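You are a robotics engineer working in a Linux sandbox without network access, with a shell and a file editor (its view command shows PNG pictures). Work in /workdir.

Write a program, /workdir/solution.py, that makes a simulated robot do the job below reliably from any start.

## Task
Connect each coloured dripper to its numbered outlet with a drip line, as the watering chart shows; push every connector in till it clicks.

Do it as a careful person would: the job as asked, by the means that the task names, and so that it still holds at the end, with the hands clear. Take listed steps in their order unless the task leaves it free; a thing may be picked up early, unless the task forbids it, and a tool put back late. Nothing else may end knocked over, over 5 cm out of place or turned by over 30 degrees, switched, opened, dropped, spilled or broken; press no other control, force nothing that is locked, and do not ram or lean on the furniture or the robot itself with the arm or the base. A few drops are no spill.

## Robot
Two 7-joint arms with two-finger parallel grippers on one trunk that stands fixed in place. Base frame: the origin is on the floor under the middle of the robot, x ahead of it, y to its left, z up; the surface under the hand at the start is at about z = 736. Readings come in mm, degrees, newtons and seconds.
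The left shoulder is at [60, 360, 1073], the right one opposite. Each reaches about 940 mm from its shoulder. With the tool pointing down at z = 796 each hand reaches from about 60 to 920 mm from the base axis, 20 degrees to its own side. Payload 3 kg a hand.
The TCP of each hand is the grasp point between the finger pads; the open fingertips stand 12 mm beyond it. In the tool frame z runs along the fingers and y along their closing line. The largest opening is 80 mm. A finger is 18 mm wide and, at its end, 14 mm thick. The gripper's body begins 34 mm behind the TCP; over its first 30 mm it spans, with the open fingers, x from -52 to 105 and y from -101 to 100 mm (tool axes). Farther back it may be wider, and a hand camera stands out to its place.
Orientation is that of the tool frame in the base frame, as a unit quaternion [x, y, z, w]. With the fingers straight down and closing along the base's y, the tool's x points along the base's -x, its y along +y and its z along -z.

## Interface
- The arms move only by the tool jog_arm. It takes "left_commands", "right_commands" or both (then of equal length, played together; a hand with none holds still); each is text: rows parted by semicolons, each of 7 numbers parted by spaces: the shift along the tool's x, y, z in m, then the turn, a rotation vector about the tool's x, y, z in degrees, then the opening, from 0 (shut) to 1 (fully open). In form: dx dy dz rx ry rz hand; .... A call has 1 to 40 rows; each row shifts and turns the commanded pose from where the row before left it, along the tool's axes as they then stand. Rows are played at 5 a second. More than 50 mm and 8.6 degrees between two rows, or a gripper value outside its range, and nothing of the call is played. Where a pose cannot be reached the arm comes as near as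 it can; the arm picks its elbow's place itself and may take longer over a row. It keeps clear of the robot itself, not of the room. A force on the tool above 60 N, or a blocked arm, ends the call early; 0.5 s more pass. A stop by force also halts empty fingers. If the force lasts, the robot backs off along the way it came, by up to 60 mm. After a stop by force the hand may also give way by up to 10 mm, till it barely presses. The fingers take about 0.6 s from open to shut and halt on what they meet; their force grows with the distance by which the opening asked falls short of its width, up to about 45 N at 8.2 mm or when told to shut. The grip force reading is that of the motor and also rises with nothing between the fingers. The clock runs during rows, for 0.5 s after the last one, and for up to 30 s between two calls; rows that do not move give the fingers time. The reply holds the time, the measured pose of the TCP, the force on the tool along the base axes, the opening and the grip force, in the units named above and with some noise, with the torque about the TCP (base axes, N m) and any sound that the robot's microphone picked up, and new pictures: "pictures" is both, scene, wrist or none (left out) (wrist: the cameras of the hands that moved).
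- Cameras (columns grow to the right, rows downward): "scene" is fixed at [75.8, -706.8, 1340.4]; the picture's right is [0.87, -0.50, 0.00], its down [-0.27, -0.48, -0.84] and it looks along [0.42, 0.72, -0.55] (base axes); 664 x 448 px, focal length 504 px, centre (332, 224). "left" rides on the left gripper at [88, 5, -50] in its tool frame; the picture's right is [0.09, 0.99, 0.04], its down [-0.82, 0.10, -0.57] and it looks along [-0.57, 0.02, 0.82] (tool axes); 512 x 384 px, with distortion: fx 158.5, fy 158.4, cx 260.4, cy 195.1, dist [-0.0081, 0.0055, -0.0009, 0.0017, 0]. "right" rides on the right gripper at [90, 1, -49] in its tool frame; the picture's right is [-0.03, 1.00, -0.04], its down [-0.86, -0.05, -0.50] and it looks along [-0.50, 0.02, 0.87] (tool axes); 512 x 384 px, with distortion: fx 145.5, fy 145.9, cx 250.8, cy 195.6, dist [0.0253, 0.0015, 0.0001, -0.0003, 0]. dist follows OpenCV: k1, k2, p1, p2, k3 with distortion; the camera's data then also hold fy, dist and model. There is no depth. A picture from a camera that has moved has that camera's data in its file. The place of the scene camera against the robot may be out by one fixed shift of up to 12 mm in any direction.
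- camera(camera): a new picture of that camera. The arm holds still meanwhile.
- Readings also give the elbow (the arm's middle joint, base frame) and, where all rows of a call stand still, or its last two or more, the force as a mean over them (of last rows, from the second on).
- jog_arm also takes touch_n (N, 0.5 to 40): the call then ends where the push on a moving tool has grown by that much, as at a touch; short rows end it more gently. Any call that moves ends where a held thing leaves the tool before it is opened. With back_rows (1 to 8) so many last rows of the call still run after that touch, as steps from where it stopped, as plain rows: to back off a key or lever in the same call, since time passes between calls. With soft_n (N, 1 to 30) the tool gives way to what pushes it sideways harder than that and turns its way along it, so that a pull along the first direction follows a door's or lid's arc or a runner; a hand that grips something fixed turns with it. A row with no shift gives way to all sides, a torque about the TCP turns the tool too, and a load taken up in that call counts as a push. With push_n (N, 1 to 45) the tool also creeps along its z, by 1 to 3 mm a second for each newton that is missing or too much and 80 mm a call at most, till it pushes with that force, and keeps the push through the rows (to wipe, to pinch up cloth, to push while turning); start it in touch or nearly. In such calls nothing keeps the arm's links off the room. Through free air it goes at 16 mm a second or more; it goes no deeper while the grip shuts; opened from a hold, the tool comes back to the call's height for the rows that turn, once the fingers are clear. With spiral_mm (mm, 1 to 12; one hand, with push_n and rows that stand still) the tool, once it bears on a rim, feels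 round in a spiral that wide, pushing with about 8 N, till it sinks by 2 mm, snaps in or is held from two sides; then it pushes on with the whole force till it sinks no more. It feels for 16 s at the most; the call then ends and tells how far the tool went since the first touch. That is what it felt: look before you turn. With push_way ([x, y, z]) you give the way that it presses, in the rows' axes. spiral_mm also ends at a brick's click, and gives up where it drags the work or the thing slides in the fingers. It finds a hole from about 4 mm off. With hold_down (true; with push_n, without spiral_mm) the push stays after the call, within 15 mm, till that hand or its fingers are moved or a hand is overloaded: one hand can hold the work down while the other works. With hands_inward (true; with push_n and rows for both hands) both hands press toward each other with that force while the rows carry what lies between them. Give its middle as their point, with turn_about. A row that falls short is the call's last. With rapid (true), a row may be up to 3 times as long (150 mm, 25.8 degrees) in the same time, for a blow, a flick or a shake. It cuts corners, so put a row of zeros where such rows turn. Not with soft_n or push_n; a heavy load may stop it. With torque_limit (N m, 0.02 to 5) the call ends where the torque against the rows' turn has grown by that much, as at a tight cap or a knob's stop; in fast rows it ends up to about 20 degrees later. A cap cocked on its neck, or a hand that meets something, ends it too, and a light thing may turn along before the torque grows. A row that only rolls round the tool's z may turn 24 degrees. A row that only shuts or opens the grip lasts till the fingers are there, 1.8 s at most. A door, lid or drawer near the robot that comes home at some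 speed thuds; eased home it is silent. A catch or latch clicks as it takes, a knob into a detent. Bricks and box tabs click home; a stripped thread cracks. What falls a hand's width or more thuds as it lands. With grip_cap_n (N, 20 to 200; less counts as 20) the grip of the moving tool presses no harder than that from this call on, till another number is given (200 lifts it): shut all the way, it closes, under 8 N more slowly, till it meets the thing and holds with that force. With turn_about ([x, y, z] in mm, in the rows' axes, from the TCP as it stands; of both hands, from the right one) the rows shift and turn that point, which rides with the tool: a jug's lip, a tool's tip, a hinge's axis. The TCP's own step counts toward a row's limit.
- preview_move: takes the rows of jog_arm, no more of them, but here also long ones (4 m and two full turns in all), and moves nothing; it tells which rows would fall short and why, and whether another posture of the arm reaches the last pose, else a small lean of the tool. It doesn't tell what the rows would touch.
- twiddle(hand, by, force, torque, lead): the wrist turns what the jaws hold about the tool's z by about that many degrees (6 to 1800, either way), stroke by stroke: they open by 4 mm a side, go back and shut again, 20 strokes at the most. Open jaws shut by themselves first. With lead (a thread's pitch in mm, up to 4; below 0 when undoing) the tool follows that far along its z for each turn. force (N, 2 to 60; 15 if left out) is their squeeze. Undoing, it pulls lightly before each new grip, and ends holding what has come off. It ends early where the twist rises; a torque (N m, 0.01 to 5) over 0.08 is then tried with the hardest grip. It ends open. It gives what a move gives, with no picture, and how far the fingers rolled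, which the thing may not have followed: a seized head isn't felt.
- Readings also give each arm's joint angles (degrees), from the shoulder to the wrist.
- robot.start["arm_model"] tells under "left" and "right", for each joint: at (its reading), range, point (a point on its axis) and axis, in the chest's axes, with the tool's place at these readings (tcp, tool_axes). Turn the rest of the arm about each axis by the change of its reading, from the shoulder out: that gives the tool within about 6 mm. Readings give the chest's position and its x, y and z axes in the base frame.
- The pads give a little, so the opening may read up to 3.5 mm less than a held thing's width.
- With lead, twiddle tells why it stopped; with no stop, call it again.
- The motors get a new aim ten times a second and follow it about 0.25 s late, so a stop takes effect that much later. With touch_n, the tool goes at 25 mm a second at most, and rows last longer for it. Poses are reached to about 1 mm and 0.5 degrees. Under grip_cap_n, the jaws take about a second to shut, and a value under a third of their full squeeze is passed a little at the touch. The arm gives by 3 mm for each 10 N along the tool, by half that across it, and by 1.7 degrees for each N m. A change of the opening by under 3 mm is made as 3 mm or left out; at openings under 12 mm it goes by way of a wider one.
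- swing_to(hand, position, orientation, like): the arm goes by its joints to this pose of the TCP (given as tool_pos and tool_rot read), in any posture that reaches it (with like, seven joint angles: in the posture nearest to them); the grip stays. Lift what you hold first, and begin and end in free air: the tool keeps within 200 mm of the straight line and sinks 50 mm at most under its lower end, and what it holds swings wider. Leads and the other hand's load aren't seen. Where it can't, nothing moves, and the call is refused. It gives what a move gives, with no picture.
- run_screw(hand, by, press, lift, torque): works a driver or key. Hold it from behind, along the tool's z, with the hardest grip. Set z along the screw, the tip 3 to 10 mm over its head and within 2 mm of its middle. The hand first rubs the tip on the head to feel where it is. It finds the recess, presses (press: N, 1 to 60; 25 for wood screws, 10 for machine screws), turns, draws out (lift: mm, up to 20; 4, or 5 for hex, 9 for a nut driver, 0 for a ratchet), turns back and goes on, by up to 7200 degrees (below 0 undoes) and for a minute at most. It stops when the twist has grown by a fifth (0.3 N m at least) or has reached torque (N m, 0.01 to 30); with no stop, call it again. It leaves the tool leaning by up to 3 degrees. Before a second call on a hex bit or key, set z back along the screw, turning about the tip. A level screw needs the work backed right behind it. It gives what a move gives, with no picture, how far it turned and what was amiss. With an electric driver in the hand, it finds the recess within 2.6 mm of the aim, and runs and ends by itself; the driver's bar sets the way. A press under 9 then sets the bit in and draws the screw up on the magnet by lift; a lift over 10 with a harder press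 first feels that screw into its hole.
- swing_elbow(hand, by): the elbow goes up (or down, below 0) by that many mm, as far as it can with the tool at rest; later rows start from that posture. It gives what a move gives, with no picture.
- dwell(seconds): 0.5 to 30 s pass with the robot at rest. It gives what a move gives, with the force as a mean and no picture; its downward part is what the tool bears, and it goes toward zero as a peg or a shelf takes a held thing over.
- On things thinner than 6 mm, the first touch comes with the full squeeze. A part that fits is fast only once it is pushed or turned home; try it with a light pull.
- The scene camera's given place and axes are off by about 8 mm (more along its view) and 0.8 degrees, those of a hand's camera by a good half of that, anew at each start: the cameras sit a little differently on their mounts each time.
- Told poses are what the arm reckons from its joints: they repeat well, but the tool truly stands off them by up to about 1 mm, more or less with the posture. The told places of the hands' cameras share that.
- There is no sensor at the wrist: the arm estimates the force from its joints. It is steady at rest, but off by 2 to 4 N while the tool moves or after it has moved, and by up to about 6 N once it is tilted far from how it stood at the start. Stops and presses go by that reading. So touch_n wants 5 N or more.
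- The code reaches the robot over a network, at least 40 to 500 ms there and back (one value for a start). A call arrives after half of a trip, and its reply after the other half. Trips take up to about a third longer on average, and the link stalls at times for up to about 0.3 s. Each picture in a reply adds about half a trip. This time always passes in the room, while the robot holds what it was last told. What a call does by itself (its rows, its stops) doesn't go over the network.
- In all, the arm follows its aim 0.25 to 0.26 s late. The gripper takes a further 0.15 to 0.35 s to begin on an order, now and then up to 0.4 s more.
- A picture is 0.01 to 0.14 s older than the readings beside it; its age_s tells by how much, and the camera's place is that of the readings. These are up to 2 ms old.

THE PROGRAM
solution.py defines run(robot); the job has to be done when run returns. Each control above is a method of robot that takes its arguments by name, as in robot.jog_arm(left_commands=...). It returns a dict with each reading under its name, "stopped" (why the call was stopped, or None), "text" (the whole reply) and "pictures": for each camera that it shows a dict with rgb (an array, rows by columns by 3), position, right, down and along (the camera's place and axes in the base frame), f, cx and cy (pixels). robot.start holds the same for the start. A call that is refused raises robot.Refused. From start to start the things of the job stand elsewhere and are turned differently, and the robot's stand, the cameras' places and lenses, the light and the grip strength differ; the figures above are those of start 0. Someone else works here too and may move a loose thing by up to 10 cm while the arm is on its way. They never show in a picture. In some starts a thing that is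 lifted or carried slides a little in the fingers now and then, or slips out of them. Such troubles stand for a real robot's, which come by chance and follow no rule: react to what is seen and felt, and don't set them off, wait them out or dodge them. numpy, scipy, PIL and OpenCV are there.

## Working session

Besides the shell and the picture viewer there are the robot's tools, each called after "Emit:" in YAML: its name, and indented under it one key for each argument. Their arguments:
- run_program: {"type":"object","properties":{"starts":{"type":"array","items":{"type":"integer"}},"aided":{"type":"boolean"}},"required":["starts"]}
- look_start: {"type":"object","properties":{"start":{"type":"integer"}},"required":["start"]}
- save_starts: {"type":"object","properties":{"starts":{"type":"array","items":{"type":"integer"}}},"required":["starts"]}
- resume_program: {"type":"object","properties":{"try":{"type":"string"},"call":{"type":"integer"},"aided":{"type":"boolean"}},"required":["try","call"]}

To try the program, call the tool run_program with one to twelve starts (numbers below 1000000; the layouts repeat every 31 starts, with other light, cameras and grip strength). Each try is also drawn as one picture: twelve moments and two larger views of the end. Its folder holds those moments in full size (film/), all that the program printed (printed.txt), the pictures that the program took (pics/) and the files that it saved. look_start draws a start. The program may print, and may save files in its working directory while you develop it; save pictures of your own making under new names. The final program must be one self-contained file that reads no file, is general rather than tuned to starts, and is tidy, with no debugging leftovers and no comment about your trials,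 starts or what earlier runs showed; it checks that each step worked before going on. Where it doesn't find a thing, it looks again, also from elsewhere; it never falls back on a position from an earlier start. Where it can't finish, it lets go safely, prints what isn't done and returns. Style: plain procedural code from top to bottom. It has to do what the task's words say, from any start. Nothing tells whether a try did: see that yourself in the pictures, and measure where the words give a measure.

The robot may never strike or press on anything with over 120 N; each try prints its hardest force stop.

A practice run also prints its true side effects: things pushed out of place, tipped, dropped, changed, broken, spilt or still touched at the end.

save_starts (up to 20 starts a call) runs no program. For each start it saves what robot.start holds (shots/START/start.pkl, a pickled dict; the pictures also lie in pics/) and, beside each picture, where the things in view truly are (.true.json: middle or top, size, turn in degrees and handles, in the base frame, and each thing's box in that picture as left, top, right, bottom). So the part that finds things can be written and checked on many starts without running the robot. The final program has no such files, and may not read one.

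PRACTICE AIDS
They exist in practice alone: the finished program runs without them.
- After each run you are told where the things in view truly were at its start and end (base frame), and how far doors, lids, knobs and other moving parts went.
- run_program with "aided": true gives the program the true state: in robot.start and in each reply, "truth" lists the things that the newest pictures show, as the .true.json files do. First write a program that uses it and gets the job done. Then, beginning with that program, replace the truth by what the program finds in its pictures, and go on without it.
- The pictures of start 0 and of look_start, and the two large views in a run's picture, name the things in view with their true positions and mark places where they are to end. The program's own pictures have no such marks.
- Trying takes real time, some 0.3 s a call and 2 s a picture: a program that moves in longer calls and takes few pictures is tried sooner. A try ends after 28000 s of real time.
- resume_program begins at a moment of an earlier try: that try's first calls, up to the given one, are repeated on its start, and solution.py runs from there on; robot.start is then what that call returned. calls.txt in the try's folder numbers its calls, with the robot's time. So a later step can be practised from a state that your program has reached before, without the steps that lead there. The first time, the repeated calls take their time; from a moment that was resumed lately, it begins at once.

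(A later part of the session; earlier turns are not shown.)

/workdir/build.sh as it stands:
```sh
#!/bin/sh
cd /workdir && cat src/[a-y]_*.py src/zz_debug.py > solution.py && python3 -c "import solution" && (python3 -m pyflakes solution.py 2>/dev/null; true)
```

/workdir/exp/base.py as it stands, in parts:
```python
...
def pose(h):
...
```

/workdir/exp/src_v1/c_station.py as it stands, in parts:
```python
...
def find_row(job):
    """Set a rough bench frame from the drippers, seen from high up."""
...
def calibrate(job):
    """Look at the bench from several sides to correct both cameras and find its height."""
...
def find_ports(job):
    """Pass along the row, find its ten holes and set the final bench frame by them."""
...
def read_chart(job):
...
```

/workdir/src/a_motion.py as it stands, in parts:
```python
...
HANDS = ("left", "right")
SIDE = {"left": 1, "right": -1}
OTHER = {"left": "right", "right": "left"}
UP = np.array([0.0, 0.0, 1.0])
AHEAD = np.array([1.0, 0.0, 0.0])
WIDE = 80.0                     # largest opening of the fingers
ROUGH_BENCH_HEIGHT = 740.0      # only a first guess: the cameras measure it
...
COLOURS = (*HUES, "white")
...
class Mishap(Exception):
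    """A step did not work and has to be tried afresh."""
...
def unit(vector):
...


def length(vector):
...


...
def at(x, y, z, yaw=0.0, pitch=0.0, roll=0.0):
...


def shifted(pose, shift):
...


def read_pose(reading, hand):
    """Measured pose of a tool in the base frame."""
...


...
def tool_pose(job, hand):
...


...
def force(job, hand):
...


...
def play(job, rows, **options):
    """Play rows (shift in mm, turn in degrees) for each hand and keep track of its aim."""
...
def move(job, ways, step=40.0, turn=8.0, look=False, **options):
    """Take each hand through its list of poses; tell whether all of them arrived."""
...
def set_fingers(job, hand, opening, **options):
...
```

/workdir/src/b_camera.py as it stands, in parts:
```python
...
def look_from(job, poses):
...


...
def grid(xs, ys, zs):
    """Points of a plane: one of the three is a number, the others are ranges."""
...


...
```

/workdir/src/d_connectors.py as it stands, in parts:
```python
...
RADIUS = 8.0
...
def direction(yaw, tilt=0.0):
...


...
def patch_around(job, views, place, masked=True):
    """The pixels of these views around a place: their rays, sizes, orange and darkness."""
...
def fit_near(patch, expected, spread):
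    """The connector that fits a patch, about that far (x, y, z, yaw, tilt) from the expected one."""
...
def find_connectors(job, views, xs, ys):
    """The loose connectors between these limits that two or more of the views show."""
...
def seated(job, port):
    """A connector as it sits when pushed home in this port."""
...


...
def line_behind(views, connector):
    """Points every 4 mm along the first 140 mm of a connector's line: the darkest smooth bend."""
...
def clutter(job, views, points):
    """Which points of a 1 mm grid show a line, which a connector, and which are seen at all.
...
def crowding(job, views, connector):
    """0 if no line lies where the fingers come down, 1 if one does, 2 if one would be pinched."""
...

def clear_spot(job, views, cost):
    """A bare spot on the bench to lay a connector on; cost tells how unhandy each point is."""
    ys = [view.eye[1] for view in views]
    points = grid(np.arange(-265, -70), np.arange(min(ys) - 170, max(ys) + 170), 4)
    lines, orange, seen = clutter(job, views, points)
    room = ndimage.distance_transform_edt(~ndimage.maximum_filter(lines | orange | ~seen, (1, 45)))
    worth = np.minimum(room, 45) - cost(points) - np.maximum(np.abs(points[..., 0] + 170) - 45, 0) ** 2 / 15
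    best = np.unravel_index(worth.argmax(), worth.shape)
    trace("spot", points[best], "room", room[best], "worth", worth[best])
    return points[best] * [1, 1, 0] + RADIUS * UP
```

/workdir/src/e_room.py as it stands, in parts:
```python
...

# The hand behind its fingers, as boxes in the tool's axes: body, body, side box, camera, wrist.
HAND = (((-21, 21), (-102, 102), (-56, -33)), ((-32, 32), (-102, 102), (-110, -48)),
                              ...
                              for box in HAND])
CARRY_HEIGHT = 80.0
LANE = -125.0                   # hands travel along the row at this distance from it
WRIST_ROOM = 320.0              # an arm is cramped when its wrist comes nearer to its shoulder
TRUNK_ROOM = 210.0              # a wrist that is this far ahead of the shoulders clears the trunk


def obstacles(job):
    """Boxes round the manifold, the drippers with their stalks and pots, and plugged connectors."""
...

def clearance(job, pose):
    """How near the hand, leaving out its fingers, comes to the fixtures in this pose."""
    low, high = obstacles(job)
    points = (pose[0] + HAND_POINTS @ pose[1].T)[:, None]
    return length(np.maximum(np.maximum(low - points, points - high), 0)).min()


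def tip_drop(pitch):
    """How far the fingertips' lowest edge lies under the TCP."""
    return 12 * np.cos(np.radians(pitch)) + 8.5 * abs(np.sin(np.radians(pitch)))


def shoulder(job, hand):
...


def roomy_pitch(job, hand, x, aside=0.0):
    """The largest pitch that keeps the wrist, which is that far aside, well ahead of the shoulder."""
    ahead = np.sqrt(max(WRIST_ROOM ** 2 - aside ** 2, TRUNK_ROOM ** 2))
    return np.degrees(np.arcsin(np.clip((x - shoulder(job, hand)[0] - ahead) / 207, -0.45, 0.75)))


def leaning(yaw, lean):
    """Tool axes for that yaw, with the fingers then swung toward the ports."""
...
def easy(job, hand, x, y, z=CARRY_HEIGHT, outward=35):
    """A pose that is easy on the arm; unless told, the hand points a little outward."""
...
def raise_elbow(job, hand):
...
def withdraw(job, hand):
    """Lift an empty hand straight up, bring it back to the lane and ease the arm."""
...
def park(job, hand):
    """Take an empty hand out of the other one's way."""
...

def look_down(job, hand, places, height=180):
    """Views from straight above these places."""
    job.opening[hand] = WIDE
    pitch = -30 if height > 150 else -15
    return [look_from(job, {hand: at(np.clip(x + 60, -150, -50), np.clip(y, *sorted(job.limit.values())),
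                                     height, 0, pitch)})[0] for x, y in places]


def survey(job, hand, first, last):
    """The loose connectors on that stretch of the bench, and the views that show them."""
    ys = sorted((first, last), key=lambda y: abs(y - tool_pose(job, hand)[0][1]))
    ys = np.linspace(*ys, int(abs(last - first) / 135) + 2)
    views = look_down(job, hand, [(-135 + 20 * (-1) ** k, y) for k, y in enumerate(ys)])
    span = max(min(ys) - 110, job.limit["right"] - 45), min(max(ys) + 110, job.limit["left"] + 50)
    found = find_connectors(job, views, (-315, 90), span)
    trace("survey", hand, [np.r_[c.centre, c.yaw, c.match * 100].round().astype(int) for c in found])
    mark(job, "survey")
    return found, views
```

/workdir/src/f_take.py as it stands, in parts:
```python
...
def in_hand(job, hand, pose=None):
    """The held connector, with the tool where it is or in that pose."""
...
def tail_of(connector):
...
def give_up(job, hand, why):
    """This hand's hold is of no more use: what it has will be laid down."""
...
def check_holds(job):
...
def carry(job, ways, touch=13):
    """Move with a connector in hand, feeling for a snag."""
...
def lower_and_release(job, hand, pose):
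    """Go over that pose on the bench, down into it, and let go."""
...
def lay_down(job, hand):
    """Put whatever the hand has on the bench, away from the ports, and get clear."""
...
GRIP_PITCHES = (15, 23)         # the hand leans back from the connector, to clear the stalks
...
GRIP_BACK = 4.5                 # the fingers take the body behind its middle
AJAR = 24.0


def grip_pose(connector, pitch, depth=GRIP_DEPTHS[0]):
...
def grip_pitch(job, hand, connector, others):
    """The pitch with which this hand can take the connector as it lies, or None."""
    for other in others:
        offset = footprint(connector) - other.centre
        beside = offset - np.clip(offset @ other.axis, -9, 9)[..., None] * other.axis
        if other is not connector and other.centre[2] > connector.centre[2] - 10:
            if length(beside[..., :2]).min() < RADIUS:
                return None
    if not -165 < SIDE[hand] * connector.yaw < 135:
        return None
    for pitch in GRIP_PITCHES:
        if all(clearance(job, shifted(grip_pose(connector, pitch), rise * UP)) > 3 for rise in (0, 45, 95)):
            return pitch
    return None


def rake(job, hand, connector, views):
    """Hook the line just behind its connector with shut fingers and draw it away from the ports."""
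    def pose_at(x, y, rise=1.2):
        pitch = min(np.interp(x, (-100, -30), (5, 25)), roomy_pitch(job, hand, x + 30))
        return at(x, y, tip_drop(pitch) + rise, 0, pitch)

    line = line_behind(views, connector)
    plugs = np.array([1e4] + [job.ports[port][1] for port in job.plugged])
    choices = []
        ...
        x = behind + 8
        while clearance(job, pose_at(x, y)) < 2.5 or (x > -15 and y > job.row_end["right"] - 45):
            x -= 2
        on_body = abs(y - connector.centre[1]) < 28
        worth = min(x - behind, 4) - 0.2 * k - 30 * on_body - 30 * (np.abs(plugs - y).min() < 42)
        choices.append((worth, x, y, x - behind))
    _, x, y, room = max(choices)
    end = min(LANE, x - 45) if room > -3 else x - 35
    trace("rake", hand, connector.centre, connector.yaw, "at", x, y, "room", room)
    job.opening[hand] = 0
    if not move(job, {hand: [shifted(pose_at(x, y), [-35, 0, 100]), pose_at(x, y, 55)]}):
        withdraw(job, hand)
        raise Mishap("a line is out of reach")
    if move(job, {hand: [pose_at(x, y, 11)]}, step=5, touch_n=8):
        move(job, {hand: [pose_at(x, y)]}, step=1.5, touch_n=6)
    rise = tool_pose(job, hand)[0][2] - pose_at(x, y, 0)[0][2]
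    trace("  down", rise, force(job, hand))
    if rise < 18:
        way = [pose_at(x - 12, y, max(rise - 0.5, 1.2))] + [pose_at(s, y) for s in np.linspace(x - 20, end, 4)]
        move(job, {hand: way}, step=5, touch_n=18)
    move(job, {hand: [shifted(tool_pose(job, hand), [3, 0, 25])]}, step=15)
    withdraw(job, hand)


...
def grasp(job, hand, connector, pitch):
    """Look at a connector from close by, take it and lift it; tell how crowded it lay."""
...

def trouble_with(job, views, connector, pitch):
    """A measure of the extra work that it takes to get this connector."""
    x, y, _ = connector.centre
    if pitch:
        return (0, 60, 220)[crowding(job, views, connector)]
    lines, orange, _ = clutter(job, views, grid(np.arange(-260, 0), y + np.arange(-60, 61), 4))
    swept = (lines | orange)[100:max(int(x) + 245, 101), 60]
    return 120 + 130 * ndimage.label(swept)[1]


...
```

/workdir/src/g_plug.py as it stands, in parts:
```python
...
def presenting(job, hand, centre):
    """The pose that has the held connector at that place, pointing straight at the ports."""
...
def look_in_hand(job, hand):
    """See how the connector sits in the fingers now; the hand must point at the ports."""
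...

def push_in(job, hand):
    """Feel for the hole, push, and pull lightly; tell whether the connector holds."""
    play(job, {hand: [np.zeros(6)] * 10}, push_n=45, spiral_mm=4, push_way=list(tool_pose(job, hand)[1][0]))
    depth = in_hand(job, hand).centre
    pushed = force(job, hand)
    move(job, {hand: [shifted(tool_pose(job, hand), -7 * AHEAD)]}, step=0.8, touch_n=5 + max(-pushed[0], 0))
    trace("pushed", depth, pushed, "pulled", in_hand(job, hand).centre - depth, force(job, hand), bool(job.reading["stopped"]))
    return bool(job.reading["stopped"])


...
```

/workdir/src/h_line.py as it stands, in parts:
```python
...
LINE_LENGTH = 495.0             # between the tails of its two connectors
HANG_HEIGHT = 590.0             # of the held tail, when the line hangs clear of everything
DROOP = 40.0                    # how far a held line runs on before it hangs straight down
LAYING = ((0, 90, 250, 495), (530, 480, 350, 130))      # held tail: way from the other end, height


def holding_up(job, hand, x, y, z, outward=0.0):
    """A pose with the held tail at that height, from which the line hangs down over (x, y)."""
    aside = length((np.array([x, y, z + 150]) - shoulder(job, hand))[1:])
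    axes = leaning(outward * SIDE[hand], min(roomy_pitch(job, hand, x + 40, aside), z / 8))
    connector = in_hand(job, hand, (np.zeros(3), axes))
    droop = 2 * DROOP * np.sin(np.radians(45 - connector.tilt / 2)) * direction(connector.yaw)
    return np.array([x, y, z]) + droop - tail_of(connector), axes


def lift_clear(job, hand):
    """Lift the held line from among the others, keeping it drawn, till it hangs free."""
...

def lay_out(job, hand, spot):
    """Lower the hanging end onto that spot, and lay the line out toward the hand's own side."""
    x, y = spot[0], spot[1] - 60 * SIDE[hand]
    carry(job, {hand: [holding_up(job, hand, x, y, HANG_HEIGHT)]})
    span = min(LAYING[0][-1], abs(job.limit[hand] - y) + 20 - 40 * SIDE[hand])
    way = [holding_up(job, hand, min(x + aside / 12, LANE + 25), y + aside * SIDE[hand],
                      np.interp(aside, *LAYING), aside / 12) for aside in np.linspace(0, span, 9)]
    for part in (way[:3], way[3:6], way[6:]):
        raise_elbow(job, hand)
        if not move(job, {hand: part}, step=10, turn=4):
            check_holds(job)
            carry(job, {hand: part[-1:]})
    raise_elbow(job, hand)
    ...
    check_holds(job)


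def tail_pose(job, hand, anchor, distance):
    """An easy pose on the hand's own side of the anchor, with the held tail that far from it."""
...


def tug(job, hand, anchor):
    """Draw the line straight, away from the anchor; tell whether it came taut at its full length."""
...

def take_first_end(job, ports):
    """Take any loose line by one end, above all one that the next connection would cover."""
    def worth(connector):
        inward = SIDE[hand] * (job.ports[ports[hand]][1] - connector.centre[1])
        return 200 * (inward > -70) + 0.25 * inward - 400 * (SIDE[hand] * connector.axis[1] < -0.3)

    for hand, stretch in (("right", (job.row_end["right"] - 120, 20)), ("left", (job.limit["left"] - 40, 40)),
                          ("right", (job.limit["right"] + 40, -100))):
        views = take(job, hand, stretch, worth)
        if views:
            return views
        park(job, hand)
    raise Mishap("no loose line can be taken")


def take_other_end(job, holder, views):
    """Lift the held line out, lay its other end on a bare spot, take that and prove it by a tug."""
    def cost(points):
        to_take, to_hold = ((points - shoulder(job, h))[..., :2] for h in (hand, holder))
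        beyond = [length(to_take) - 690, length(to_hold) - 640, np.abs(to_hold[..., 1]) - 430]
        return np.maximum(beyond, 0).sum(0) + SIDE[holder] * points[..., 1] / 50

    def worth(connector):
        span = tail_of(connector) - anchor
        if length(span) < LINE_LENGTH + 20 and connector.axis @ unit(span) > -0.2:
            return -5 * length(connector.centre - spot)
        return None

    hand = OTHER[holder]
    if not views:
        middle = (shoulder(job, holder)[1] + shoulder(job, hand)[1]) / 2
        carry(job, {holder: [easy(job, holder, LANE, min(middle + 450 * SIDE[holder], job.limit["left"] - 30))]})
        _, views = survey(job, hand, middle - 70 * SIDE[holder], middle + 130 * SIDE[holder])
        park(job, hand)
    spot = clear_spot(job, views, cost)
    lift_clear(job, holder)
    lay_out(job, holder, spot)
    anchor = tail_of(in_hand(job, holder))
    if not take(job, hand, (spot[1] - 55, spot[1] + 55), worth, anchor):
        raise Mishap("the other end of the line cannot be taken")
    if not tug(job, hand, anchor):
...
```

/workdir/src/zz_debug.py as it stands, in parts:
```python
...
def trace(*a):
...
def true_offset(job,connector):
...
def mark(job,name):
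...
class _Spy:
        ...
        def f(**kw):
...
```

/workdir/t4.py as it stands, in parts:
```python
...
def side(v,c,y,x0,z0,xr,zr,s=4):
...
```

```bash
cd /workdir && rm -rf exp/src_v2 && cp -r src exp/src_v2 && python3 - <<'E'
import re
def sub(path,a,b,n=1):
    s=open(path).read()
    assert s.count(a)>=1,(path,a)
    open(path,'w').write(s.replace(a,b) if n==0 else s.replace(a,b,n))
def between(path,a,b,new):
    s=open(path).read()
    i=s.index(a); j=s.index(b,i) if b else len(s)
    open(path,'w').write(s[:i]+new+s[j:])
p='src/e_room.py'
between(p,'# The hand behind its fingers','CARRY_HEIGHT =','''# Boxes in the tool's axes. The hand behind its fingers: body, body, side box, camera, wrist.
HAND = (((-21, 21), (-102, 102), (-56, -33)), ((-32, 32), (-102, 102), (-110, -48)),
        ((-53, -30), (-22, 22), (-85, -46)), ((60, 115), (-30, 30), (-110, -42)),
        ((-68, 68), (-68, 68), (-200, -112)))
SHUT_FINGERS = (((-9, 9), (-15, 15), (-14, 12)), ((-11, 11), (-30, 30), (-34, -14)))
''')
sub(p,'WRIST_ROOM = 320.0 ','''WRIST_BEHIND = 207.0            # from the TCP back to the wrist
WRIST_REACH = 765.0             # from the shoulder, with the arm not quite stretched
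WRIST_ROOM = 320.0 ''')
sub(p,'''clears the trunk
''','''clears the trunk
WRIST_TWIST = 143.0             # degrees that a hand turns outward from the way its arm points
''')
sub(p,'/ 207,','/ WRIST_BEHIND,')
between(p,'def clearance','def tip_drop','''def clearance(job, pose, boxes=HAND):
    """How near these parts of the hand come to the fixtures in this pose."""
    low, high = obstacles(job)
    points = [grid(*(np.linspace(a, b, (b - a) // 11 + 2) for a, b in box)).reshape(-1, 3) for box in boxes]
    points = (pose[0] + np.concatenate(points) @ pose[1].T)[:, None]
    return length(np.maximum(np.maximum(low - points, points - high), 0)).min()


''')
sub(p,'def roomy_pitch','''def overreach(job, hand, pose):
    """The level shift by which this pose lies beyond the arm's reach."""
    arm = pose[0] - WRIST_BEHIND * pose[1][:, 2] - shoulder(job, hand)
    return unit(arm * [1, 1, 0]) * max(length(arm) - WRIST_REACH, 0)


def overtwist(job, hand, places, yaw):
    """Degrees by which the wrist falls short of that yaw at these places."""
    arm = places - shoulder(job, hand)
    bearing = np.degrees(np.arctan2(arm[..., 1], arm[..., 0]))
    return np.maximum(SIDE[hand] * (yaw - bearing) - WRIST_TWIST, max(abs(yaw) - 168, 0))


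def roomy_pitch''')
between(p,'def look_down',None,'''def look_down(job, hand, places, height=180):
    """Views from straight above these places."""
    job.opening[hand] = WIDE
    poses = [at(np.clip(x + 60, -150, -50), np.clip(y, *sorted(job.limit.values())), height, 0,
                -30 if height > 150 else -15) for x, y in places]
    return [look_from(job, {hand: shifted(pose, -overreach(job, hand, pose))})[0] for pose in poses]


def survey(job, hand, first, last):
    """The loose connectors on that stretch of the bench; the views of it are kept."""
    ys = sorted((first, last), key=lambda y: abs(y - tool_pose(job, hand)[0][1]))
    ys = np.linspace(*ys, int(abs(last - first) / 135) + 2)
    job.views = look_down(job, hand, [(-135 + 20 * (-1) ** k, y) for k, y in enumerate(ys)])
    span = max(min(ys) - 110, job.limit["right"] - 45), min(max(ys) + 110, job.limit["left"] + 50)
    found = find_connectors(job, job.views, (-335, 90), span)
    trace("survey", hand, [np.r_[c.centre, c.yaw, c.match * 100].round().astype(int) for c in found])
    mark(job, "survey")
    return found


''')
p='src/d_connectors.py'
between(p,'def clear_spot',None,'''def clear_spot(job, cost):
    """A bare spot in the last survey to lay a connector on; cost tells how unhandy each point is."""
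    ys = [view.eye[1] for view in job.views]
    points = grid(np.arange(-265, -70), np.arange(min(ys) - 170, max(ys) + 170), 4)
    lines, orange, seen = clutter(job, job.views, points)
    room = ndimage.distance_transform_edt(~ndimage.maximum_filter(lines | orange | ~seen, (1, 45)))
    worth = np.minimum(room, 45) - cost(points) - np.maximum(np.abs(points[..., 0] + 170) - 45, 0) ** 2 / 15
    for place in job.failed_at:
        worth -= np.maximum(60 - length(points - place), 0) / 3
    best = np.unravel_index(worth.argmax(), worth.shape)
    trace("spot", points[best], "room", room[best], "worth", worth[best])
    return points[best] * [1, 1, 0] + RADIUS * UP


''')
p='src/f_take.py'
sub(p,'''    if not -165 < SIDE[hand] * connector.yaw < 135:
        return None
''','''    if overtwist(job, hand, connector.centre, connector.yaw) or overreach(job, hand, grip_pose(connector, 15)).any():
        return None
''')
sub(p,'AJAR = 24.0\n','AJAR = 24.0\nHANDY_YAW = 70.0                # outward, of a connector that is laid down to be taken again\n')
between(p,'def rake','    trace("rake"','''def rake(job, hand, connector, end=LANE):
    """Hook the line behind its connector with shut fingers and draw it away from the ports.

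    Hooking it farther behind also turns the connector toward the ports.
    """
    def pose_at(x, y, rise=1.2):
        pitch = min(np.interp(x, (-100, -30, -16), (5, 25, 33)), roomy_pitch(job, hand, x + 30))
        return at(x, y, tip_drop(pitch) + rise, 0, pitch)

    line = line_behind(job.views, connector)
    plugs = np.array([1e4] + [job.ports[port][1] for port in job.plugged])
    liked = 20 if overtwist(job, hand, connector.centre, connector.yaw + 15 * SIDE[hand]) else 0
    choices = []
    for k in range(3, len(line) - 1):
        y = line[k, 1]
        behind = line[np.abs(line[:, 1] - y) < 15, 0].max() + 6
        x = behind + 9
        while clearance(job, pose_at(x, y), HAND + SHUT_FINGERS) < 2:
            x -= 1.5
        on_body = abs(y - connector.centre[1]) < 28
        worth = min(x - behind, 5) - 0.2 * abs(k - liked) - 30 * on_body - 30 * (np.abs(plugs - y).min() < 42)
        choices.append((worth, x, y, x - behind))
    _, x, y, room = max(choices)
    end = min(end, x - 45)
''')
sub(p,'''        way = [pose_at(x - 12, y, max(rise - 0.5, 1.2))] + [pose_at(s, y) for s in np.linspace(x - 20, end, 4)]
        move(job, {hand: way}, step=5, touch_n=18)
''','''        way = [pose_at(x - 12, y, max(rise - 0.5, 1.2))] + [pose_at(s, y) for s in np.linspace(x - 20, end, 4)]
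        move(job, {hand: way}, step=5, touch_n=18)
        job.last_seen[hand] = np.array([end - 8, connector.centre[1], RADIUS])
''')
between(p,'def trouble_with',None,'''def trouble_with(job, connector, pitch):
    """A measure of the extra work that it takes to get this connector."""
    x, y, _ = connector.centre
    if pitch:
        return (0, 60, 220)[crowding(job, job.views, connector)]
    lines, orange, _ = clutter(job, job.views, grid(np.arange(-260, 0), y + np.arange(-60, 61), 4))
    swept = (lines | orange)[100:max(int(x) + 245, 101), 60]
    return 120 + 130 * ndimage.label(swept)[1]


def set_aside(job, hand, taker, anchor):
    """Put the held connector on a bare spot, handy for the taker and within its line's reach of the anchor."""
    def cost(points):
        shift = (points - connector.centre) * [1, 1, 0]
        strain = 0 if anchor is None else np.maximum(length(points - anchor) - LINE_LENGTH + 10, 0)
        return (length(shift - 60 * direction(yaw)) / 10 + np.maximum(-shift @ direction(yaw), 0) / 4
                + strain + 2 * overtwist(job, taker, points, yaw + 20 * SIDE[taker])
                + np.maximum(length((points - shoulder(job, hand))[..., :2]) - 740, 0))

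    connector = in_hand(job, hand)
    yaw = np.clip(connector.yaw, -HANDY_YAW, HANDY_YAW)
    spot = clear_spot(job, cost)
    axes = Rotation.from_euler("z", yaw - connector.yaw, degrees=True).as_matrix() @ tool_pose(job, hand)[1]
    lower_and_release(job, hand, (spot + UP - axes @ job.held[hand][0], axes))
    withdraw(job, hand)
    job.last_seen[taker] = spot


def take(job, hand, stretch, worth, anchor=None):
    """Take the loose connector of the greatest worth on that stretch; tell whether that worked.

    One that lies too near the ports is raked free first. One that lies against another line
    is first set aside, and so is one that points where the wrist cannot turn: by the other hand.
    """
    moved, shifts = False, 0
    for _ in range(7):
        found, ranked = survey(job, hand, *stretch), []
        for connector in found:
            failures = sum(length(connector.centre - place) < 15 for place in job.failed_at)
            twisted = overtwist(job, hand, connector.centre, connector.yaw)
            first = OTHER[hand] if twisted and not job.held[OTHER[hand]] else hand
            pitch = grip_pitch(job, first, connector, found) if failures < 2 else None
            if worth(connector) is not None and failures < 3 and (pitch or connector.centre[0] > -200):
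                again = moved and length((connector.centre - job.last_seen[hand]) * [0.4, 1, 0]) < 25
                score = worth(connector) - trouble_with(job, connector, pitch) - 150 * failures + 200 * again
                ranked.append((score, first, pitch, connector))
        trace("  ranked", [(int(s), f[0], p, int(c.centre[1])) for s, f, p, c in ranked])
        if not ranked:
            return False
        _, first, pitch, connector = max(ranked, key=lambda entry: entry[0])
        job.last_seen[hand] = connector.centre
        job.failed_at.append(connector.centre)
        if not pitch:
            rake(job, hand, connector)
        elif first != hand:
            park(job, hand)
            grasp(job, first, connector, pitch)
            set_aside(job, first, hand, anchor)
            park(job, first)
        elif grasp(job, hand, connector, pitch) == 2 and shifts < 2:
            set_aside(job, hand, hand, anchor)
            shifts += 1
        else:
            job.failed_at.pop()
            carry(job, {hand: [easy(job, hand, LANE, connector.centre[1])]})
            raise_elbow(job, hand)
            return True
        moved, y = True, job.last_seen[hand][1]
        stretch = min(*stretch, y - 30), max(*stretch, y + 30)
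    return False


def clear_row(job):
    """Draw the ends away from the foot of the row, where plugged connectors would shut them in."""
    tried = []
    for _ in range(5):
        near = [c for c in survey(job, "right", job.row_end["right"] - 120, 20)
                if c.centre[0] > -48 and c.axis[1] < 0 and sum(abs(c.centre[1] - y) < 25 for y in tried) < 2]
        if not near:
            return
        connector = max(near, key=lambda c: c.centre[0])
        tried.append(connector.centre[1])
        try:
            rake(job, "right", connector, -60)
        except Mishap as mishap:
            print(mishap)


''')
E
cat src/g_plug.py | head -5
```

```text
# ---------------------------------------------------------------- plugging in

def presenting(job, hand, centre):
    """The pose that has the held connector at that place, pointing straight at the ports."""
    offset, axis = job.held[hand]
```

```bash
cd /workdir && cat > ed.py <<'E'
def sub(path,a,b,n=1):
    s=open(path).read()
    assert s.count(a)>=1,(path,a)
    open(path,'w').write(s.replace(a,b) if n==0 else s.replace(a,b,n))
def between(path,a,b,new):
    s=open(path).read()
    i=s.index(a); j=s.index(b,i) if b else len(s)
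    open(path,'w').write(s[:i]+new+s[j:])
E
python3 - <<'E'
from ed import *
p='src/g_plug.py'
between(p,'def push_in',None,'''def push(job, hand, rise=0.0, **options):
    """Push toward the ports with the whole force, meanwhile rising by that much."""
    axes = tool_pose(job, hand)[1]
    rows = [np.zeros(6)] * 7 + [np.r_[rise / 4 * axes[2], 0, 0, 0]] * 4 + [np.zeros(6)] * 3
    play(job, {hand: rows}, push_n=45, push_way=list(axes[0]), **options)
    trace("pushed", tool_pose(job, hand)[0], force(job, hand), job.reading[hand + "_opening"])


def resists_pull(job, hand):
    pressing = np.clip(-force(job, hand)[0], 0, 30)
    move(job, {hand: [shifted(tool_pose(job, hand), -7 * AHEAD)]}, step=0.8, touch_n=5 + pressing)
    trace("pulled", tool_pose(job, hand)[0], bool(job.reading["stopped"]))
    return bool(job.reading["stopped"])


def seen_in(job, hand, port):
    """The connector in this port as it looks from above, or None."""
    home = seated(job, port)
    for aside in (0, 8, -8):
        patch = patch_around(job, look_down(job, hand, [(0, home.centre[1] + aside)], 115), home.centre)
        connector = fit_near(patch, home, np.array([6, 0.7, 0.4, 1, 1]))
        trace("seen in", port, connector.centre - home.centre, connector.match, true_offset(job, connector))
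        mark(job, "seated")
        if connector.match > 0.5 and connector.centre[0] > -23:
            return connector
    return None


def let_go(job, hand):
    job.held[hand] = None
    set_fingers(job, hand, AJAR)
    pose = tool_pose(job, hand)
    move(job, {hand: [shifted(pose, [-3, 0, 30]), shifted(pose, [-35, 0, 70])]}, step=15)


def press_home(job, hand, port, x):
    """Take a connector that sags out of its port by its tail, and push on the back of its body."""
    pose = at(x - 27, job.ports[port][1], job.ports[port][2] + 6, 0, GRIP_PITCHES[0])
    job.opening[hand] = AJAR - 4
    move(job, {hand: [shifted(pose, [-10, 0, 40])]}, step=10)
    if move(job, {hand: [pose]}, step=5, touch_n=7):
        set_fingers(job, hand, 0)
        if job.reading[hand + "_opening"] > 2:
            move(job, {hand: [shifted(pose, 1.5 * UP)]})
            push(job, hand, rise=2)
    let_go(job, hand)


def make_sure(job, hand, port):
    """See that a connector is in its port, and press it again if it has not clicked."""
    job.plugged.discard(port)
    for presses_left in (2, 1, 0):
        connector, clicks = seen_in(job, hand, port), job.clicks
        if not connector or connector.centre[0] < seated(job, port).centre[0] - 5:
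            job.clicked.discard(port)
        if not connector:
            raise Mishap(f"the connector did not stay in port {port}")
        if port in job.clicked or not presses_left:
            break
        press_home(job, hand, port, connector.centre[0])
        if job.clicks > clicks:
            job.clicked.add(port)
    job.plugged.add(port)


def plug_in(job, hand, port):
    """Feel for the hole with the held connector, push it in till it clicks, and let go."""
    hole, clicks = job.ports[port], job.clicks
    carry(job, {hand: [presenting(job, hand, hole + [-45, 0, 35])]})
    for search in (3, 5, 7):
        look_in_hand(job, hand)
        home = presenting(job, hand, seated(job, port).centre)
        if clearance(job, home) < 1.5 or home[1][0, 2] > 0.5 or home[0][0] + 12 * home[1][0, 2] > -7:
            trace("  no room", clearance(job, home), home[1][0, 2], home[0][0] + 12 * home[1][0, 2])
            give_up(job, hand, "a connector has slid too far in the fingers")
        ready = presenting(job, hand, hole + [-28, 0, 0.7])
        carry(job, {hand: [shifted(ready, [-4, 0, 18]), ready]}, touch=9)
        push(job, hand, spiral_mm=search)
        if job.clicks > clicks or resists_pull(job, hand):
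            if job.clicks == clicks:
                push(job, hand)
            let_go(job, hand)
            if job.clicks > clicks:
                job.clicked.add(port)
            return make_sure(job, hand, port)
        carry(job, {hand: [shifted(tool_pose(job, hand), -14 * AHEAD)]}, touch=25)
    give_up(job, hand, f"the connector did not go into port {port}")


''')
p='src/h_line.py'
between(p,'LAYING = ','def holding_up','''TOPPLE = 60.0                   # how far a hanging end comes along as it is laid down
ATTEMPTS = 6


''')
sub(p,'''def holding_up(job, hand, x, y, z, outward=0.0):''','''def holding_up(job, hand, x, y, z, yaw=0.0):''')
sub(p,'leaning(outward * SIDE[hand], min(roomy_pitch(job, hand, x + 40','leaning(yaw, min(roomy_pitch(job, hand, x + 40')
between(p,'def lay_out','def tail_pose','''def lay_out(job, hand, spot, last_y, bow=0.0):
    """Lower the hanging end onto that spot, and lay the line out till the hand is at last_y.

    With a bow away from the ports, the end comes to lie pointing more toward them.
    """
    def pose_at(aside):
        x = spot[0] + np.interp(aside, (0, 160, 260, LINE_LENGTH), (0.6 * bow, -bow, -bow, 40))
        z = np.interp(aside, (0, 90, 250, LINE_LENGTH), (530, 480, 350, 130))
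        x = np.clip(x, -250, LANE + 25)
        return holding_up(job, hand, x, spot[1] + way * (aside - TOPPLE), z, way * aside / 12)

    way = np.sign(last_y - spot[1])
    span = min(abs(last_y - spot[1]) + TOPPLE, LINE_LENGTH)
    carry(job, {hand: [shifted(pose_at(0), (HANG_HEIGHT - 530) * UP)]})
    for part in np.linspace(0, span, 9).reshape(3, 3):
        raise_elbow(job, hand)
        if not move(job, {hand: [pose_at(aside) for aside in part]}, step=10, turn=4):
            check_holds(job)
            carry(job, {hand: [pose_at(part[-1])]})
    raise_elbow(job, hand)
    trace("laid", hand, np.round(job.reading[hand + "_joint angles"]))
    check_holds(job)


''')
between(p,'def take_first_end',None,'''def take_first_end(job, ports):
    """Take any loose line by one end, above all one that the next connection would cover."""
    def worth(connector):
        inward = SIDE[hand] * (job.ports[ports[hand]][1] - connector.centre[1])
        return 200 * (inward > -70) + 0.25 * inward - 400 * (SIDE[hand] * connector.axis[1] < -0.3)

    for hand, stretch in (("right", (job.row_end["right"] - 120, 20)), ("left", (job.limit["left"] - 40, 40)),
                          ("right", (job.limit["right"] + 40, -100))):
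        if take(job, hand, stretch, worth):
            return
        park(job, hand)
    raise Mishap("no loose line can be taken")


def take_second_end(job, hand, anchor, stretch):
    """Take the loose end of the line that is held or plugged at the anchor, and prove it by a tug."""
    def worth(connector):
        if length(tail_of(connector) - anchor) > LINE_LENGTH + 20:
            return None
        return 0 if job.last_seen[hand] is None else -5 * length(connector.centre - job.last_seen[hand])

    if not take(job, hand, stretch, worth, anchor):
        job.last_seen[hand] = None
        raise Mishap("the other end of the line cannot be taken")
    if not tug(job, hand, anchor):
        lay_down(job, hand)
        job.failed_at += [job.last_seen[hand]] * 3
        job.last_seen[hand] = None
        raise Mishap("the end that was taken belongs to another line")


def share_line(job, holder, ports):
    """Lay the far end of the held line out for the other hand; together they bring it to its ports."""
    def cost(points):
        to_take, to_hold = ((points - shoulder(job, h))[..., :2] for h in (hand, holder))
        across = np.abs(to_hold[..., 1])
        beyond = [length(to_take) - 690, length(to_hold) - 640, (across - 430) / 4, across - 520]
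        return np.maximum(beyond, 0).sum(0) + 2 * overtwist(job, hand, points, 95 * SIDE[hand])

    hand = OTHER[holder]
    spot = clear_spot(job, cost)
    lift_clear(job, holder)
    lay_out(job, holder, spot, job.limit[holder] - 20 * SIDE[holder], bow=35)
    job.last_seen[hand] = spot
    take_second_end(job, hand, tail_of(in_hand(job, holder)), (spot[1] - 55, spot[1] + 55))
    y = job.ports[ports["left"]][1]
    carry(job, {"left": [easy(job, "left", LANE, y, CARRY_HEIGHT + 25)],
                "right": [easy(job, "right", LANE, y - LINE_LENGTH + 20, CARRY_HEIGHT + 25)]})
    carry(job, {"right": [easy(job, "right", LANE + 30, y - LINE_LENGTH + 70)]})


def plug_in_alone(job, port):
    """With the right hand, lay the far end of the held line out to the right, and plug the near one in."""
    y = job.ports[port][1]
    spot = clear_spot(job, lambda points: np.maximum(np.abs(points[..., 1] - (y - 385)) - 25, 0) / 2)
    lift_clear(job, "right")
    lay_out(job, "right", spot, y - 30)
    plug_in(job, "right", port)
    withdraw(job, "right")
    job.last_seen["right"] = spot


def connect_once(job, ports):
    """Go on with one line from wherever it stands. ports gives the port on each side."""
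    if job.plugged.isdisjoint(ports.values()):
        if not any(job.held.values()):
            take_first_end(job, ports)
        if job.held["right"] and ports["right"] in COLOURS:
            plug_in_alone(job, ports["left"])
        else:
            share_line(job, "right" if job.held["right"] else "left", ports)
    for hand in HANDS:
        if ports[hand] in job.plugged:
            continue
        if not job.held[hand]:
            anchor, seen = tail_of(seated(job, ports[OTHER[hand]])), job.last_seen[hand]
            stretch = anchor[1] + SIDE[hand] * np.array([30, 450]) if seen is None else seen[1] + np.array([-55, 55])
            take_second_end(job, hand, anchor, stretch)
        plug_in(job, hand, ports[hand])
        park(job, hand)


def connect(job, colour):
    """Join a dripper to its outlet, beginning afresh after each mishap."""
    pair = sorted((colour, job.chart[colour]), key=lambda port: -job.ports[port][1])
    job.last_seen, job.failed_at = dict.fromkeys(HANDS), []
    for attempts_left in reversed(range(ATTEMPTS)):
        if job.plugged.issuperset(pair):
            return
        try:
            connect_once(job, dict(zip(HANDS, pair)))
        except Mishap as mishap:
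            print(f"{colour}: {mishap}")
            trace("MISHAP", colour, mishap)
            for hand in HANDS:
                if not (job.held[hand] and attempts_left):
                    lay_down(job, hand)


def inspect(job):
    """Look at every port again, press home what has not clicked, and forget what has come out."""
    for hand in HANDS:
        own = [port for port in job.plugged if SIDE[hand] * (job.ports[port][1] - 20) > 0]
        for port in sorted(own, key=lambda p: -SIDE[hand] * job.ports[p][1]):
            try:
                make_sure(job, hand, port)
            except Mishap as mishap:
                print(mishap)
        park(job, hand)
    mark(job, "inspect")


def run(robot):
    job = SimpleNamespace(
        robot=robot, reading=dict(robot.start, pictures={}), origin=ROUGH_BENCH_HEIGHT * UP, axes=np.eye(3),
        aim={h: read_pose(robot.start, h) for h in HANDS}, opening=dict.fromkeys(HANDS, WIDE),
        mount={h: np.zeros(6) for h in HANDS}, gain={}, held=dict.fromkeys(HANDS),
        last_seen=dict.fromkeys(HANDS), clicks=0, chart={}, plugged=set(), clicked=set())
    try:
        find_row(job)
        calibrate(job)
        find_ports(job)
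        read_chart(job)
        mark(job, "ready")
        for hand in HANDS:
            park(job, hand)
        clear_row(job)
        for _ in range(2):
            for colour in sorted(COLOURS, key=lambda c: -job.ports[c][1]):
                trace("=====", colour)
                connect(job, colour)
                mark(job, "line")
            inspect(job)
            if job.plugged == set(job.ports):
                break
    except (Stuck, robot.Refused) as trouble:
        print("Cannot go on:", trouble)
        for hand in HANDS:
            if job.held[hand]:
                lay_down(job, hand)
    undone = [colour for colour in COLOURS if not job.clicked >= {colour, job.chart.get(colour)}]
    print("Not connected: " + ", ".join(undone) if undone else "All five drippers are connected.")
''')
E
./build.sh
```

```text
(no output)
```

```bash
cd /workdir && python3 - <<'E'
from ed import *
p='src/h_line.py'
sub(p,'''        if length(tail_of(connector) - anchor) > LINE_LENGTH + 20:
            return None
        return 0 if job.last_seen[hand] is None else -5 * length(connector.centre - job.last_seen[hand])
''','''        expected = connector.centre if job.last_seen[hand] is None else job.last_seen[hand]
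        astray = length((connector.centre - expected) * [0.5, 1, 0])
        return -30 * astray if astray < 70 and length(tail_of(connector) - anchor) < LINE_LENGTH + 20 else None
''')
E
./build.sh
```

```text
(no output)
```

Emit:
run_program:
  starts: [36,43,44,47,60,39]
  aided: true

```text
start 36: the program ran to its end; ended at 1460 s after 564 calls; force stops 0; side effects: none; picture: runs/015_start36/film.png
truly, at the start (base frame, mm): drip line middle [373.0, 94.0, 740.0]; line connector middle [364.0, 361.0, 746.0], turned 12.0 degrees; line connector middle [389.0, -172.0, 746.0], turned -163.0 degrees; drip line middle [487.0, -131.0, 741.0]; line connector middle [459.0, 137.0, 746.0], turned -2.0 degrees; line connector middle [505.0, -395.0, 746.0], turned 159.0 degrees; drip line middle [484.0, 147.0, 742.0]; line connector middle [456.0, 413.0, 746.0], turned -5.0 degrees; line connector middle [462.0, -111.0, 749.0], turned 160.0 degrees; drip line middle [498.0, -36.0, 743.0]; line connector middle [534.0, 229.0, 746.0], turned -179.0 degrees; line connector middle [463.0, -301.0, 746.0], turned -14.0 degrees; drip line middle [523.0, 48.0, 740.0]; line connector middle [540.0, 311.0, 746.0], turned 160.0 degrees; line connector middle [526.0, -222.0, 746.0], turned 1.0 degrees; potted aster middle [661.0, 239.0, 826.0], turned -94.0 degrees
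truly, at the end (base frame, mm): drip line middle [430.0, 73.0, 755.0]; line connector middle [553.0, 242.0, 777.0], turned -91.0 degrees; line connector middle [542.0, -83.0, 777.0], turned -99.0 degrees; drip line middle [440.0, 162.0, 752.0]; line connector middle [545.0, -3.0, 778.0], turned -93.0 degrees; drip line middle [417.0, 6.0, 754.0]; line connector middle [550.0, 142.0, 778.0], turned 87.0 degrees; line connector middle [540.0, -123.0, 778.0], turned 89.0 degrees; drip line middle [414.0, -96.0, 754.0]; line connector middle [537.0, -228.0, 778.0], turned 88.0 degrees; line connector middle [546.0, 37.0, 777.0], turned 90.0 degrees; drip line middle [413.0, -187.0, 755.0]; line connector middle [533.0, -328.0, 777.0], turned 83.0 degrees; line connector middle [543.0, -43.0, 778.0], turned 91.0 degrees; baby pumpkin middle [404.0, -769.0, 757.0], turned -92.0 degrees; potted aster middle [683.0, 337.0, 825.0], turned -141.0 degrees
blue: the other end of the line cannot be taken
white: a connector is out of reach
All five drippers are connected.

start 43: the program did not end by itself; ended at 1231 s after 558 calls; force stops 0; side effects: none; picture: runs/015_start43/film.png
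truly, at the start (base frame, mm): drip line middle [375.0, 22.0, 739.0]; line connector middle [359.0, 286.0, 744.0], turned 15.0 degrees; line connector middle [441.0, -217.0, 744.0], turned -134.0 degrees; drip line middle [447.0, 22.0, 739.0]; line connector middle [396.0, 287.0, 744.0], turned 17.0 degrees; line connector middle [488.0, -244.0, 744.0], turned -166.0 degrees; drip line middle [519.0, 205.0, 739.0]; line connector middle [444.0, 465.0, 744.0], turned 16.0 degrees; line connector middle [590.0, -56.0, 744.0], turned -165.0 degrees; drip line middle [531.0, 62.0, 740.0]; line connector middle [553.0, 316.0, 744.0], turned 27.0 degrees; line connector middle [594.0, -185.0, 744.0], turned -148.0 degrees; drip line middle [501.0, 48.0, 739.0]; line connector middle [444.0, 302.0, 744.0], turned 29.0 degrees; line connector middle [557.0, -213.0, 744.0], turned -164.0 degrees; potted aster middle [668.0, 220.0, 833.0], turned -113.0 degrees
truly, at the end (base frame, mm): drip line middle [448.0, 224.0, 752.0]; line connector middle [543.0, 409.0, 776.0], turned -82.0 degrees; line connector middle [579.0, 66.0, 776.0], turned -85.0 degrees; drip line middle [454.0, 139.0, 754.0]; line connector middle [553.0, 309.0, 777.0], turned -84.0 degrees; line connector middle [587.0, -14.0, 776.0], turned -86.0 degrees; drip line middle [450.0, 61.0, 753.0]; line connector middle [564.0, 209.0, 776.0], turned -76.0 degrees; line connector middle [592.0, -53.0, 776.0], turned -86.0 degrees; drip line middle [418.0, 22.0, 739.0]; line connector middle [386.0, 279.0, 750.0], turned 134.0 degrees; line connector middle [388.0, -245.0, 744.0], turned -9.0 degrees; drip line middle [409.0, 37.0, 740.0]; line connector middle [362.0, 291.0, 745.0], turned 13.0 degrees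; line connector middle [372.0, -227.0, 744.0], turned 158.0 degrees; baby pumpkin middle [547.0, -712.0, 756.0], turned -84.0 degrees
white: no loose line can be taken
white: there is no room for the fingers
white: there is no room for the fingers
white: there is no room for the fingers
white: there is no room for the fingers
Cannot go on: debug: too many mishaps
Not connected: green, white

start 44: the program ran to its end; ended at 1709 s after 616 calls; force stops 1, the hardest at 64 N; side effects: drip line2 a is still touched; picture: runs/015_start44/film.png
truly, at the start (base frame, mm): drip line middle [356.0, 192.0, 738.0]; line connector middle [368.0, 462.0, 744.0], turned -3.0 degrees; line connector middle [331.0, -77.0, 744.0], turned 175.0 degrees; drip line middle [334.0, 47.0, 739.0]; line connector middle [337.0, 311.0, 744.0], turned 164.0 degrees; line connector middle [367.0, -220.0, 744.0], turned 2.0 degrees; drip line middle [394.0, 90.0, 738.0]; line connector middle [397.0, 351.0, 744.0], turned -12.0 degrees; line connector middle [498.0, -148.0, 744.0], turned -143.0 degrees; drip line middle [552.0, -79.0, 739.0]; line connector middle [501.0, 182.0, 744.0], turned 23.0 degrees; line connector middle [667.0, -305.0, 744.0], turned -117.0 degrees; drip line middle [485.0, 41.0, 738.0]; line connector middle [426.0, 305.0, 744.0], turned 13.0 degrees; line connector middle [539.0, -224.0, 744.0], turned -169.0 degrees; potted aster middle [623.0, 334.0, 824.0], turned -93.0 degrees
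truly, at the end (base frame, mm): drip line middle [422.0, 128.0, 750.0]; line connector middle [511.0, 315.0, 776.0], turned -79.0 degrees; line connector middle [563.0, -6.0, 773.0], turned -86.0 degrees; drip line middle [415.0, 211.0, 748.0]; line connector middle [495.0, 414.0, 776.0], turned -79.0 degrees; line connector middle [547.0, 72.0, 772.0], turned 142.0 degrees; drip line middle [451.0, -87.0, 744.0]; line connector middle [521.0, 111.0, 775.0], turned -77.0 degrees; line connector middle [515.0, -338.0, 745.0], turned -167.0 degrees; drip line middle [448.0, -127.0, 741.0]; line connector middle [506.0, -390.0, 744.0], turned -166.0 degrees; line connector middle [421.0, 140.0, 744.0], turned 10.0 degrees; drip line middle [424.0, 60.0, 751.0]; line connector middle [529.0, 217.0, 776.0], turned -80.0 degrees; line connector middle [571.0, -45.0, 773.0], turned -87.0 degrees; potted aster middle [650.0, 238.0, 833.0], turned -48.0 degrees
yellow: the connector did not go into port 4
blue: a connector has slid too far in the fingers
white: a connector has slid too far in the fingers
white: a connector has slid too far in the fingers
white: a connector has slid too far in the fingers
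Cannot go on: debug: too many mishaps
Not connected: red, yellow, green, blue, white

start 47: the program ran to its end; ended at 1661 s after 631 calls; force stops 0; side effects: none; picture: runs/015_start47/film.png
truly, at the start (base frame, mm): drip line middle [364.0, 200.0, 735.0]; line connector middle [280.0, 453.0, 740.0], turned 16.0 degrees; line connector middle [361.0, -52.0, 740.0], turned 150.0 degrees; drip line middle [503.0, -56.0, 736.0]; line connector middle [494.0, 214.0, 740.0], turned 1.0 degrees; line connector middle [503.0, -325.0, 740.0], turned 177.0 degrees; drip line middle [431.0, 113.0, 735.0]; line connector middle [394.0, 380.0, 740.0], turned 1.0 degrees; line connector middle [436.0, -154.0, 740.0], turned 167.0 degrees; drip line middle [484.0, -6.0, 740.0]; line connector middle [522.0, 223.0, 742.0], turned -62.0 degrees; line connector middle [547.0, -257.0, 741.0], turned -9.0 degrees; drip line middle [469.0, 179.0, 735.0]; line connector middle [417.0, 438.0, 740.0], turned 25.0 degrees; line connector middle [434.0, -84.0, 741.0], turned -179.0 degrees; potted aster middle [624.0, 357.0, 820.0], turned -72.0 degrees
truly, at the end (base frame, mm): drip line middle [411.0, 237.0, 748.0]; line connector middle [491.0, 434.0, 772.0], turned -79.0 degrees; line connector middle [551.0, 95.0, 772.0], turned -86.0 degrees; drip line middle [421.0, 150.0, 749.0]; line connector middle [508.0, 336.0, 772.0], turned -79.0 degrees; line connector middle [565.0, 16.0, 772.0], turned -83.0 degrees; drip line middle [443.0, -26.0, 749.0]; line connector middle [591.0, -127.0, 772.0], turned 93.0 degrees; line connector middle [544.0, 134.0, 772.0], turned -86.0 degrees; drip line middle [462.0, -110.0, 752.0]; line connector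 middle [609.0, -225.0, 772.0], turned 101.0 degrees; line connector middle [558.0, 55.0, 772.0], turned 103.0 degrees; drip line middle [423.0, 84.0, 750.0]; line connector middle [525.0, 238.0, 772.0], turned 85.0 degrees; line connector middle [573.0, -24.0, 772.0], turned -86.0 degrees; baby pumpkin middle [575.0, -683.0, 752.0], turned -80.0 degrees
blue: a connector has slid too far in the fingers
green: the connector did not go into port green
All five drippers are connected.

start 60: the simulator could not run this start; take another

start 39: the program ran to its end; ended at 1056 s after 381 calls; force stops 0; side effects: drip line2 a on the floor; drip line2 b on the floor; picture: runs/015_start39/film.png
truly, at the start (base frame, mm): drip line middle [451.0, 82.0, 749.0]; line connector middle [490.0, 349.0, 755.0], turned -9.0 degrees; line connector middle [382.0, -177.0, 755.0], turned 160.0 degrees; drip line middle [475.0, -65.0, 751.0]; line connector middle [535.0, 195.0, 755.0], turned -7.0 degrees; line connector middle [344.0, -295.0, 755.0], turned 140.0 degrees; drip line middle [490.0, 28.0, 749.0]; line connector middle [519.0, 287.0, 755.0], turned 33.0 degrees; line connector middle [420.0, -230.0, 755.0], turned 154.0 degrees; drip line middle [600.0, -110.0, 749.0]; line connector middle [648.0, 153.0, 755.0], turned -22.0 degrees; line connector middle [543.0, -373.0, 755.0], turned 164.0 degrees; drip line middle [551.0, 58.0, 749.0]; line connector middle [575.0, 326.0, 755.0], turned 1.0 degrees; line connector middle [507.0, -208.0, 755.0], turned 169.0 degrees; potted aster middle [691.0, -269.0, 849.0], turned -119.0 degrees
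truly, at the end (base frame, mm): drip line middle [572.0, 162.0, 764.0]; line connector middle [726.0, 306.0, 787.0], turned -104.0 degrees; line connector middle [642.0, -29.0, 787.0], turned -111.0 degrees; drip line middle [436.0, -68.0, 750.0]; line connector middle [537.0, 181.0, 755.0], turned -16.0 degrees; line connector middle [292.0, -295.0, 745.0], turned 149.0 degrees; drip line middle [319.0, -301.0, 11.0]; line connector middle [232.0, -535.0, 15.0], turned -66.0 degrees; drip line middle [582.0, -109.0, 750.0]; line connector middle [649.0, 150.0, 755.0], turned -23.0 degrees; line connector middle [505.0, -366.0, 755.0], turned 172.0 degrees; drip line middle [552.0, 58.0, 749.0]; line connector middle [575.0, 326.0, 755.0], turned 2.0 degrees; line connector middle [507.0, -208.0, 755.0], turned 169.0 degrees; potted aster middle [666.0, -371.0, 834.0], turned -47.0 degrees; potted aster middle [691.0, -269.0, 849.0], turned -119.0 degrees
yellow: the other end of the line cannot be taken
yellow: the other end of the line cannot be taken
yellow: the other end of the line cannot be taken
yellow: the other end of the line cannot be taken
yellow: the other end of the line cannot be taken
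Cannot go on: debug: too many mishaps
Not connected: yellow, green, blue, white
```

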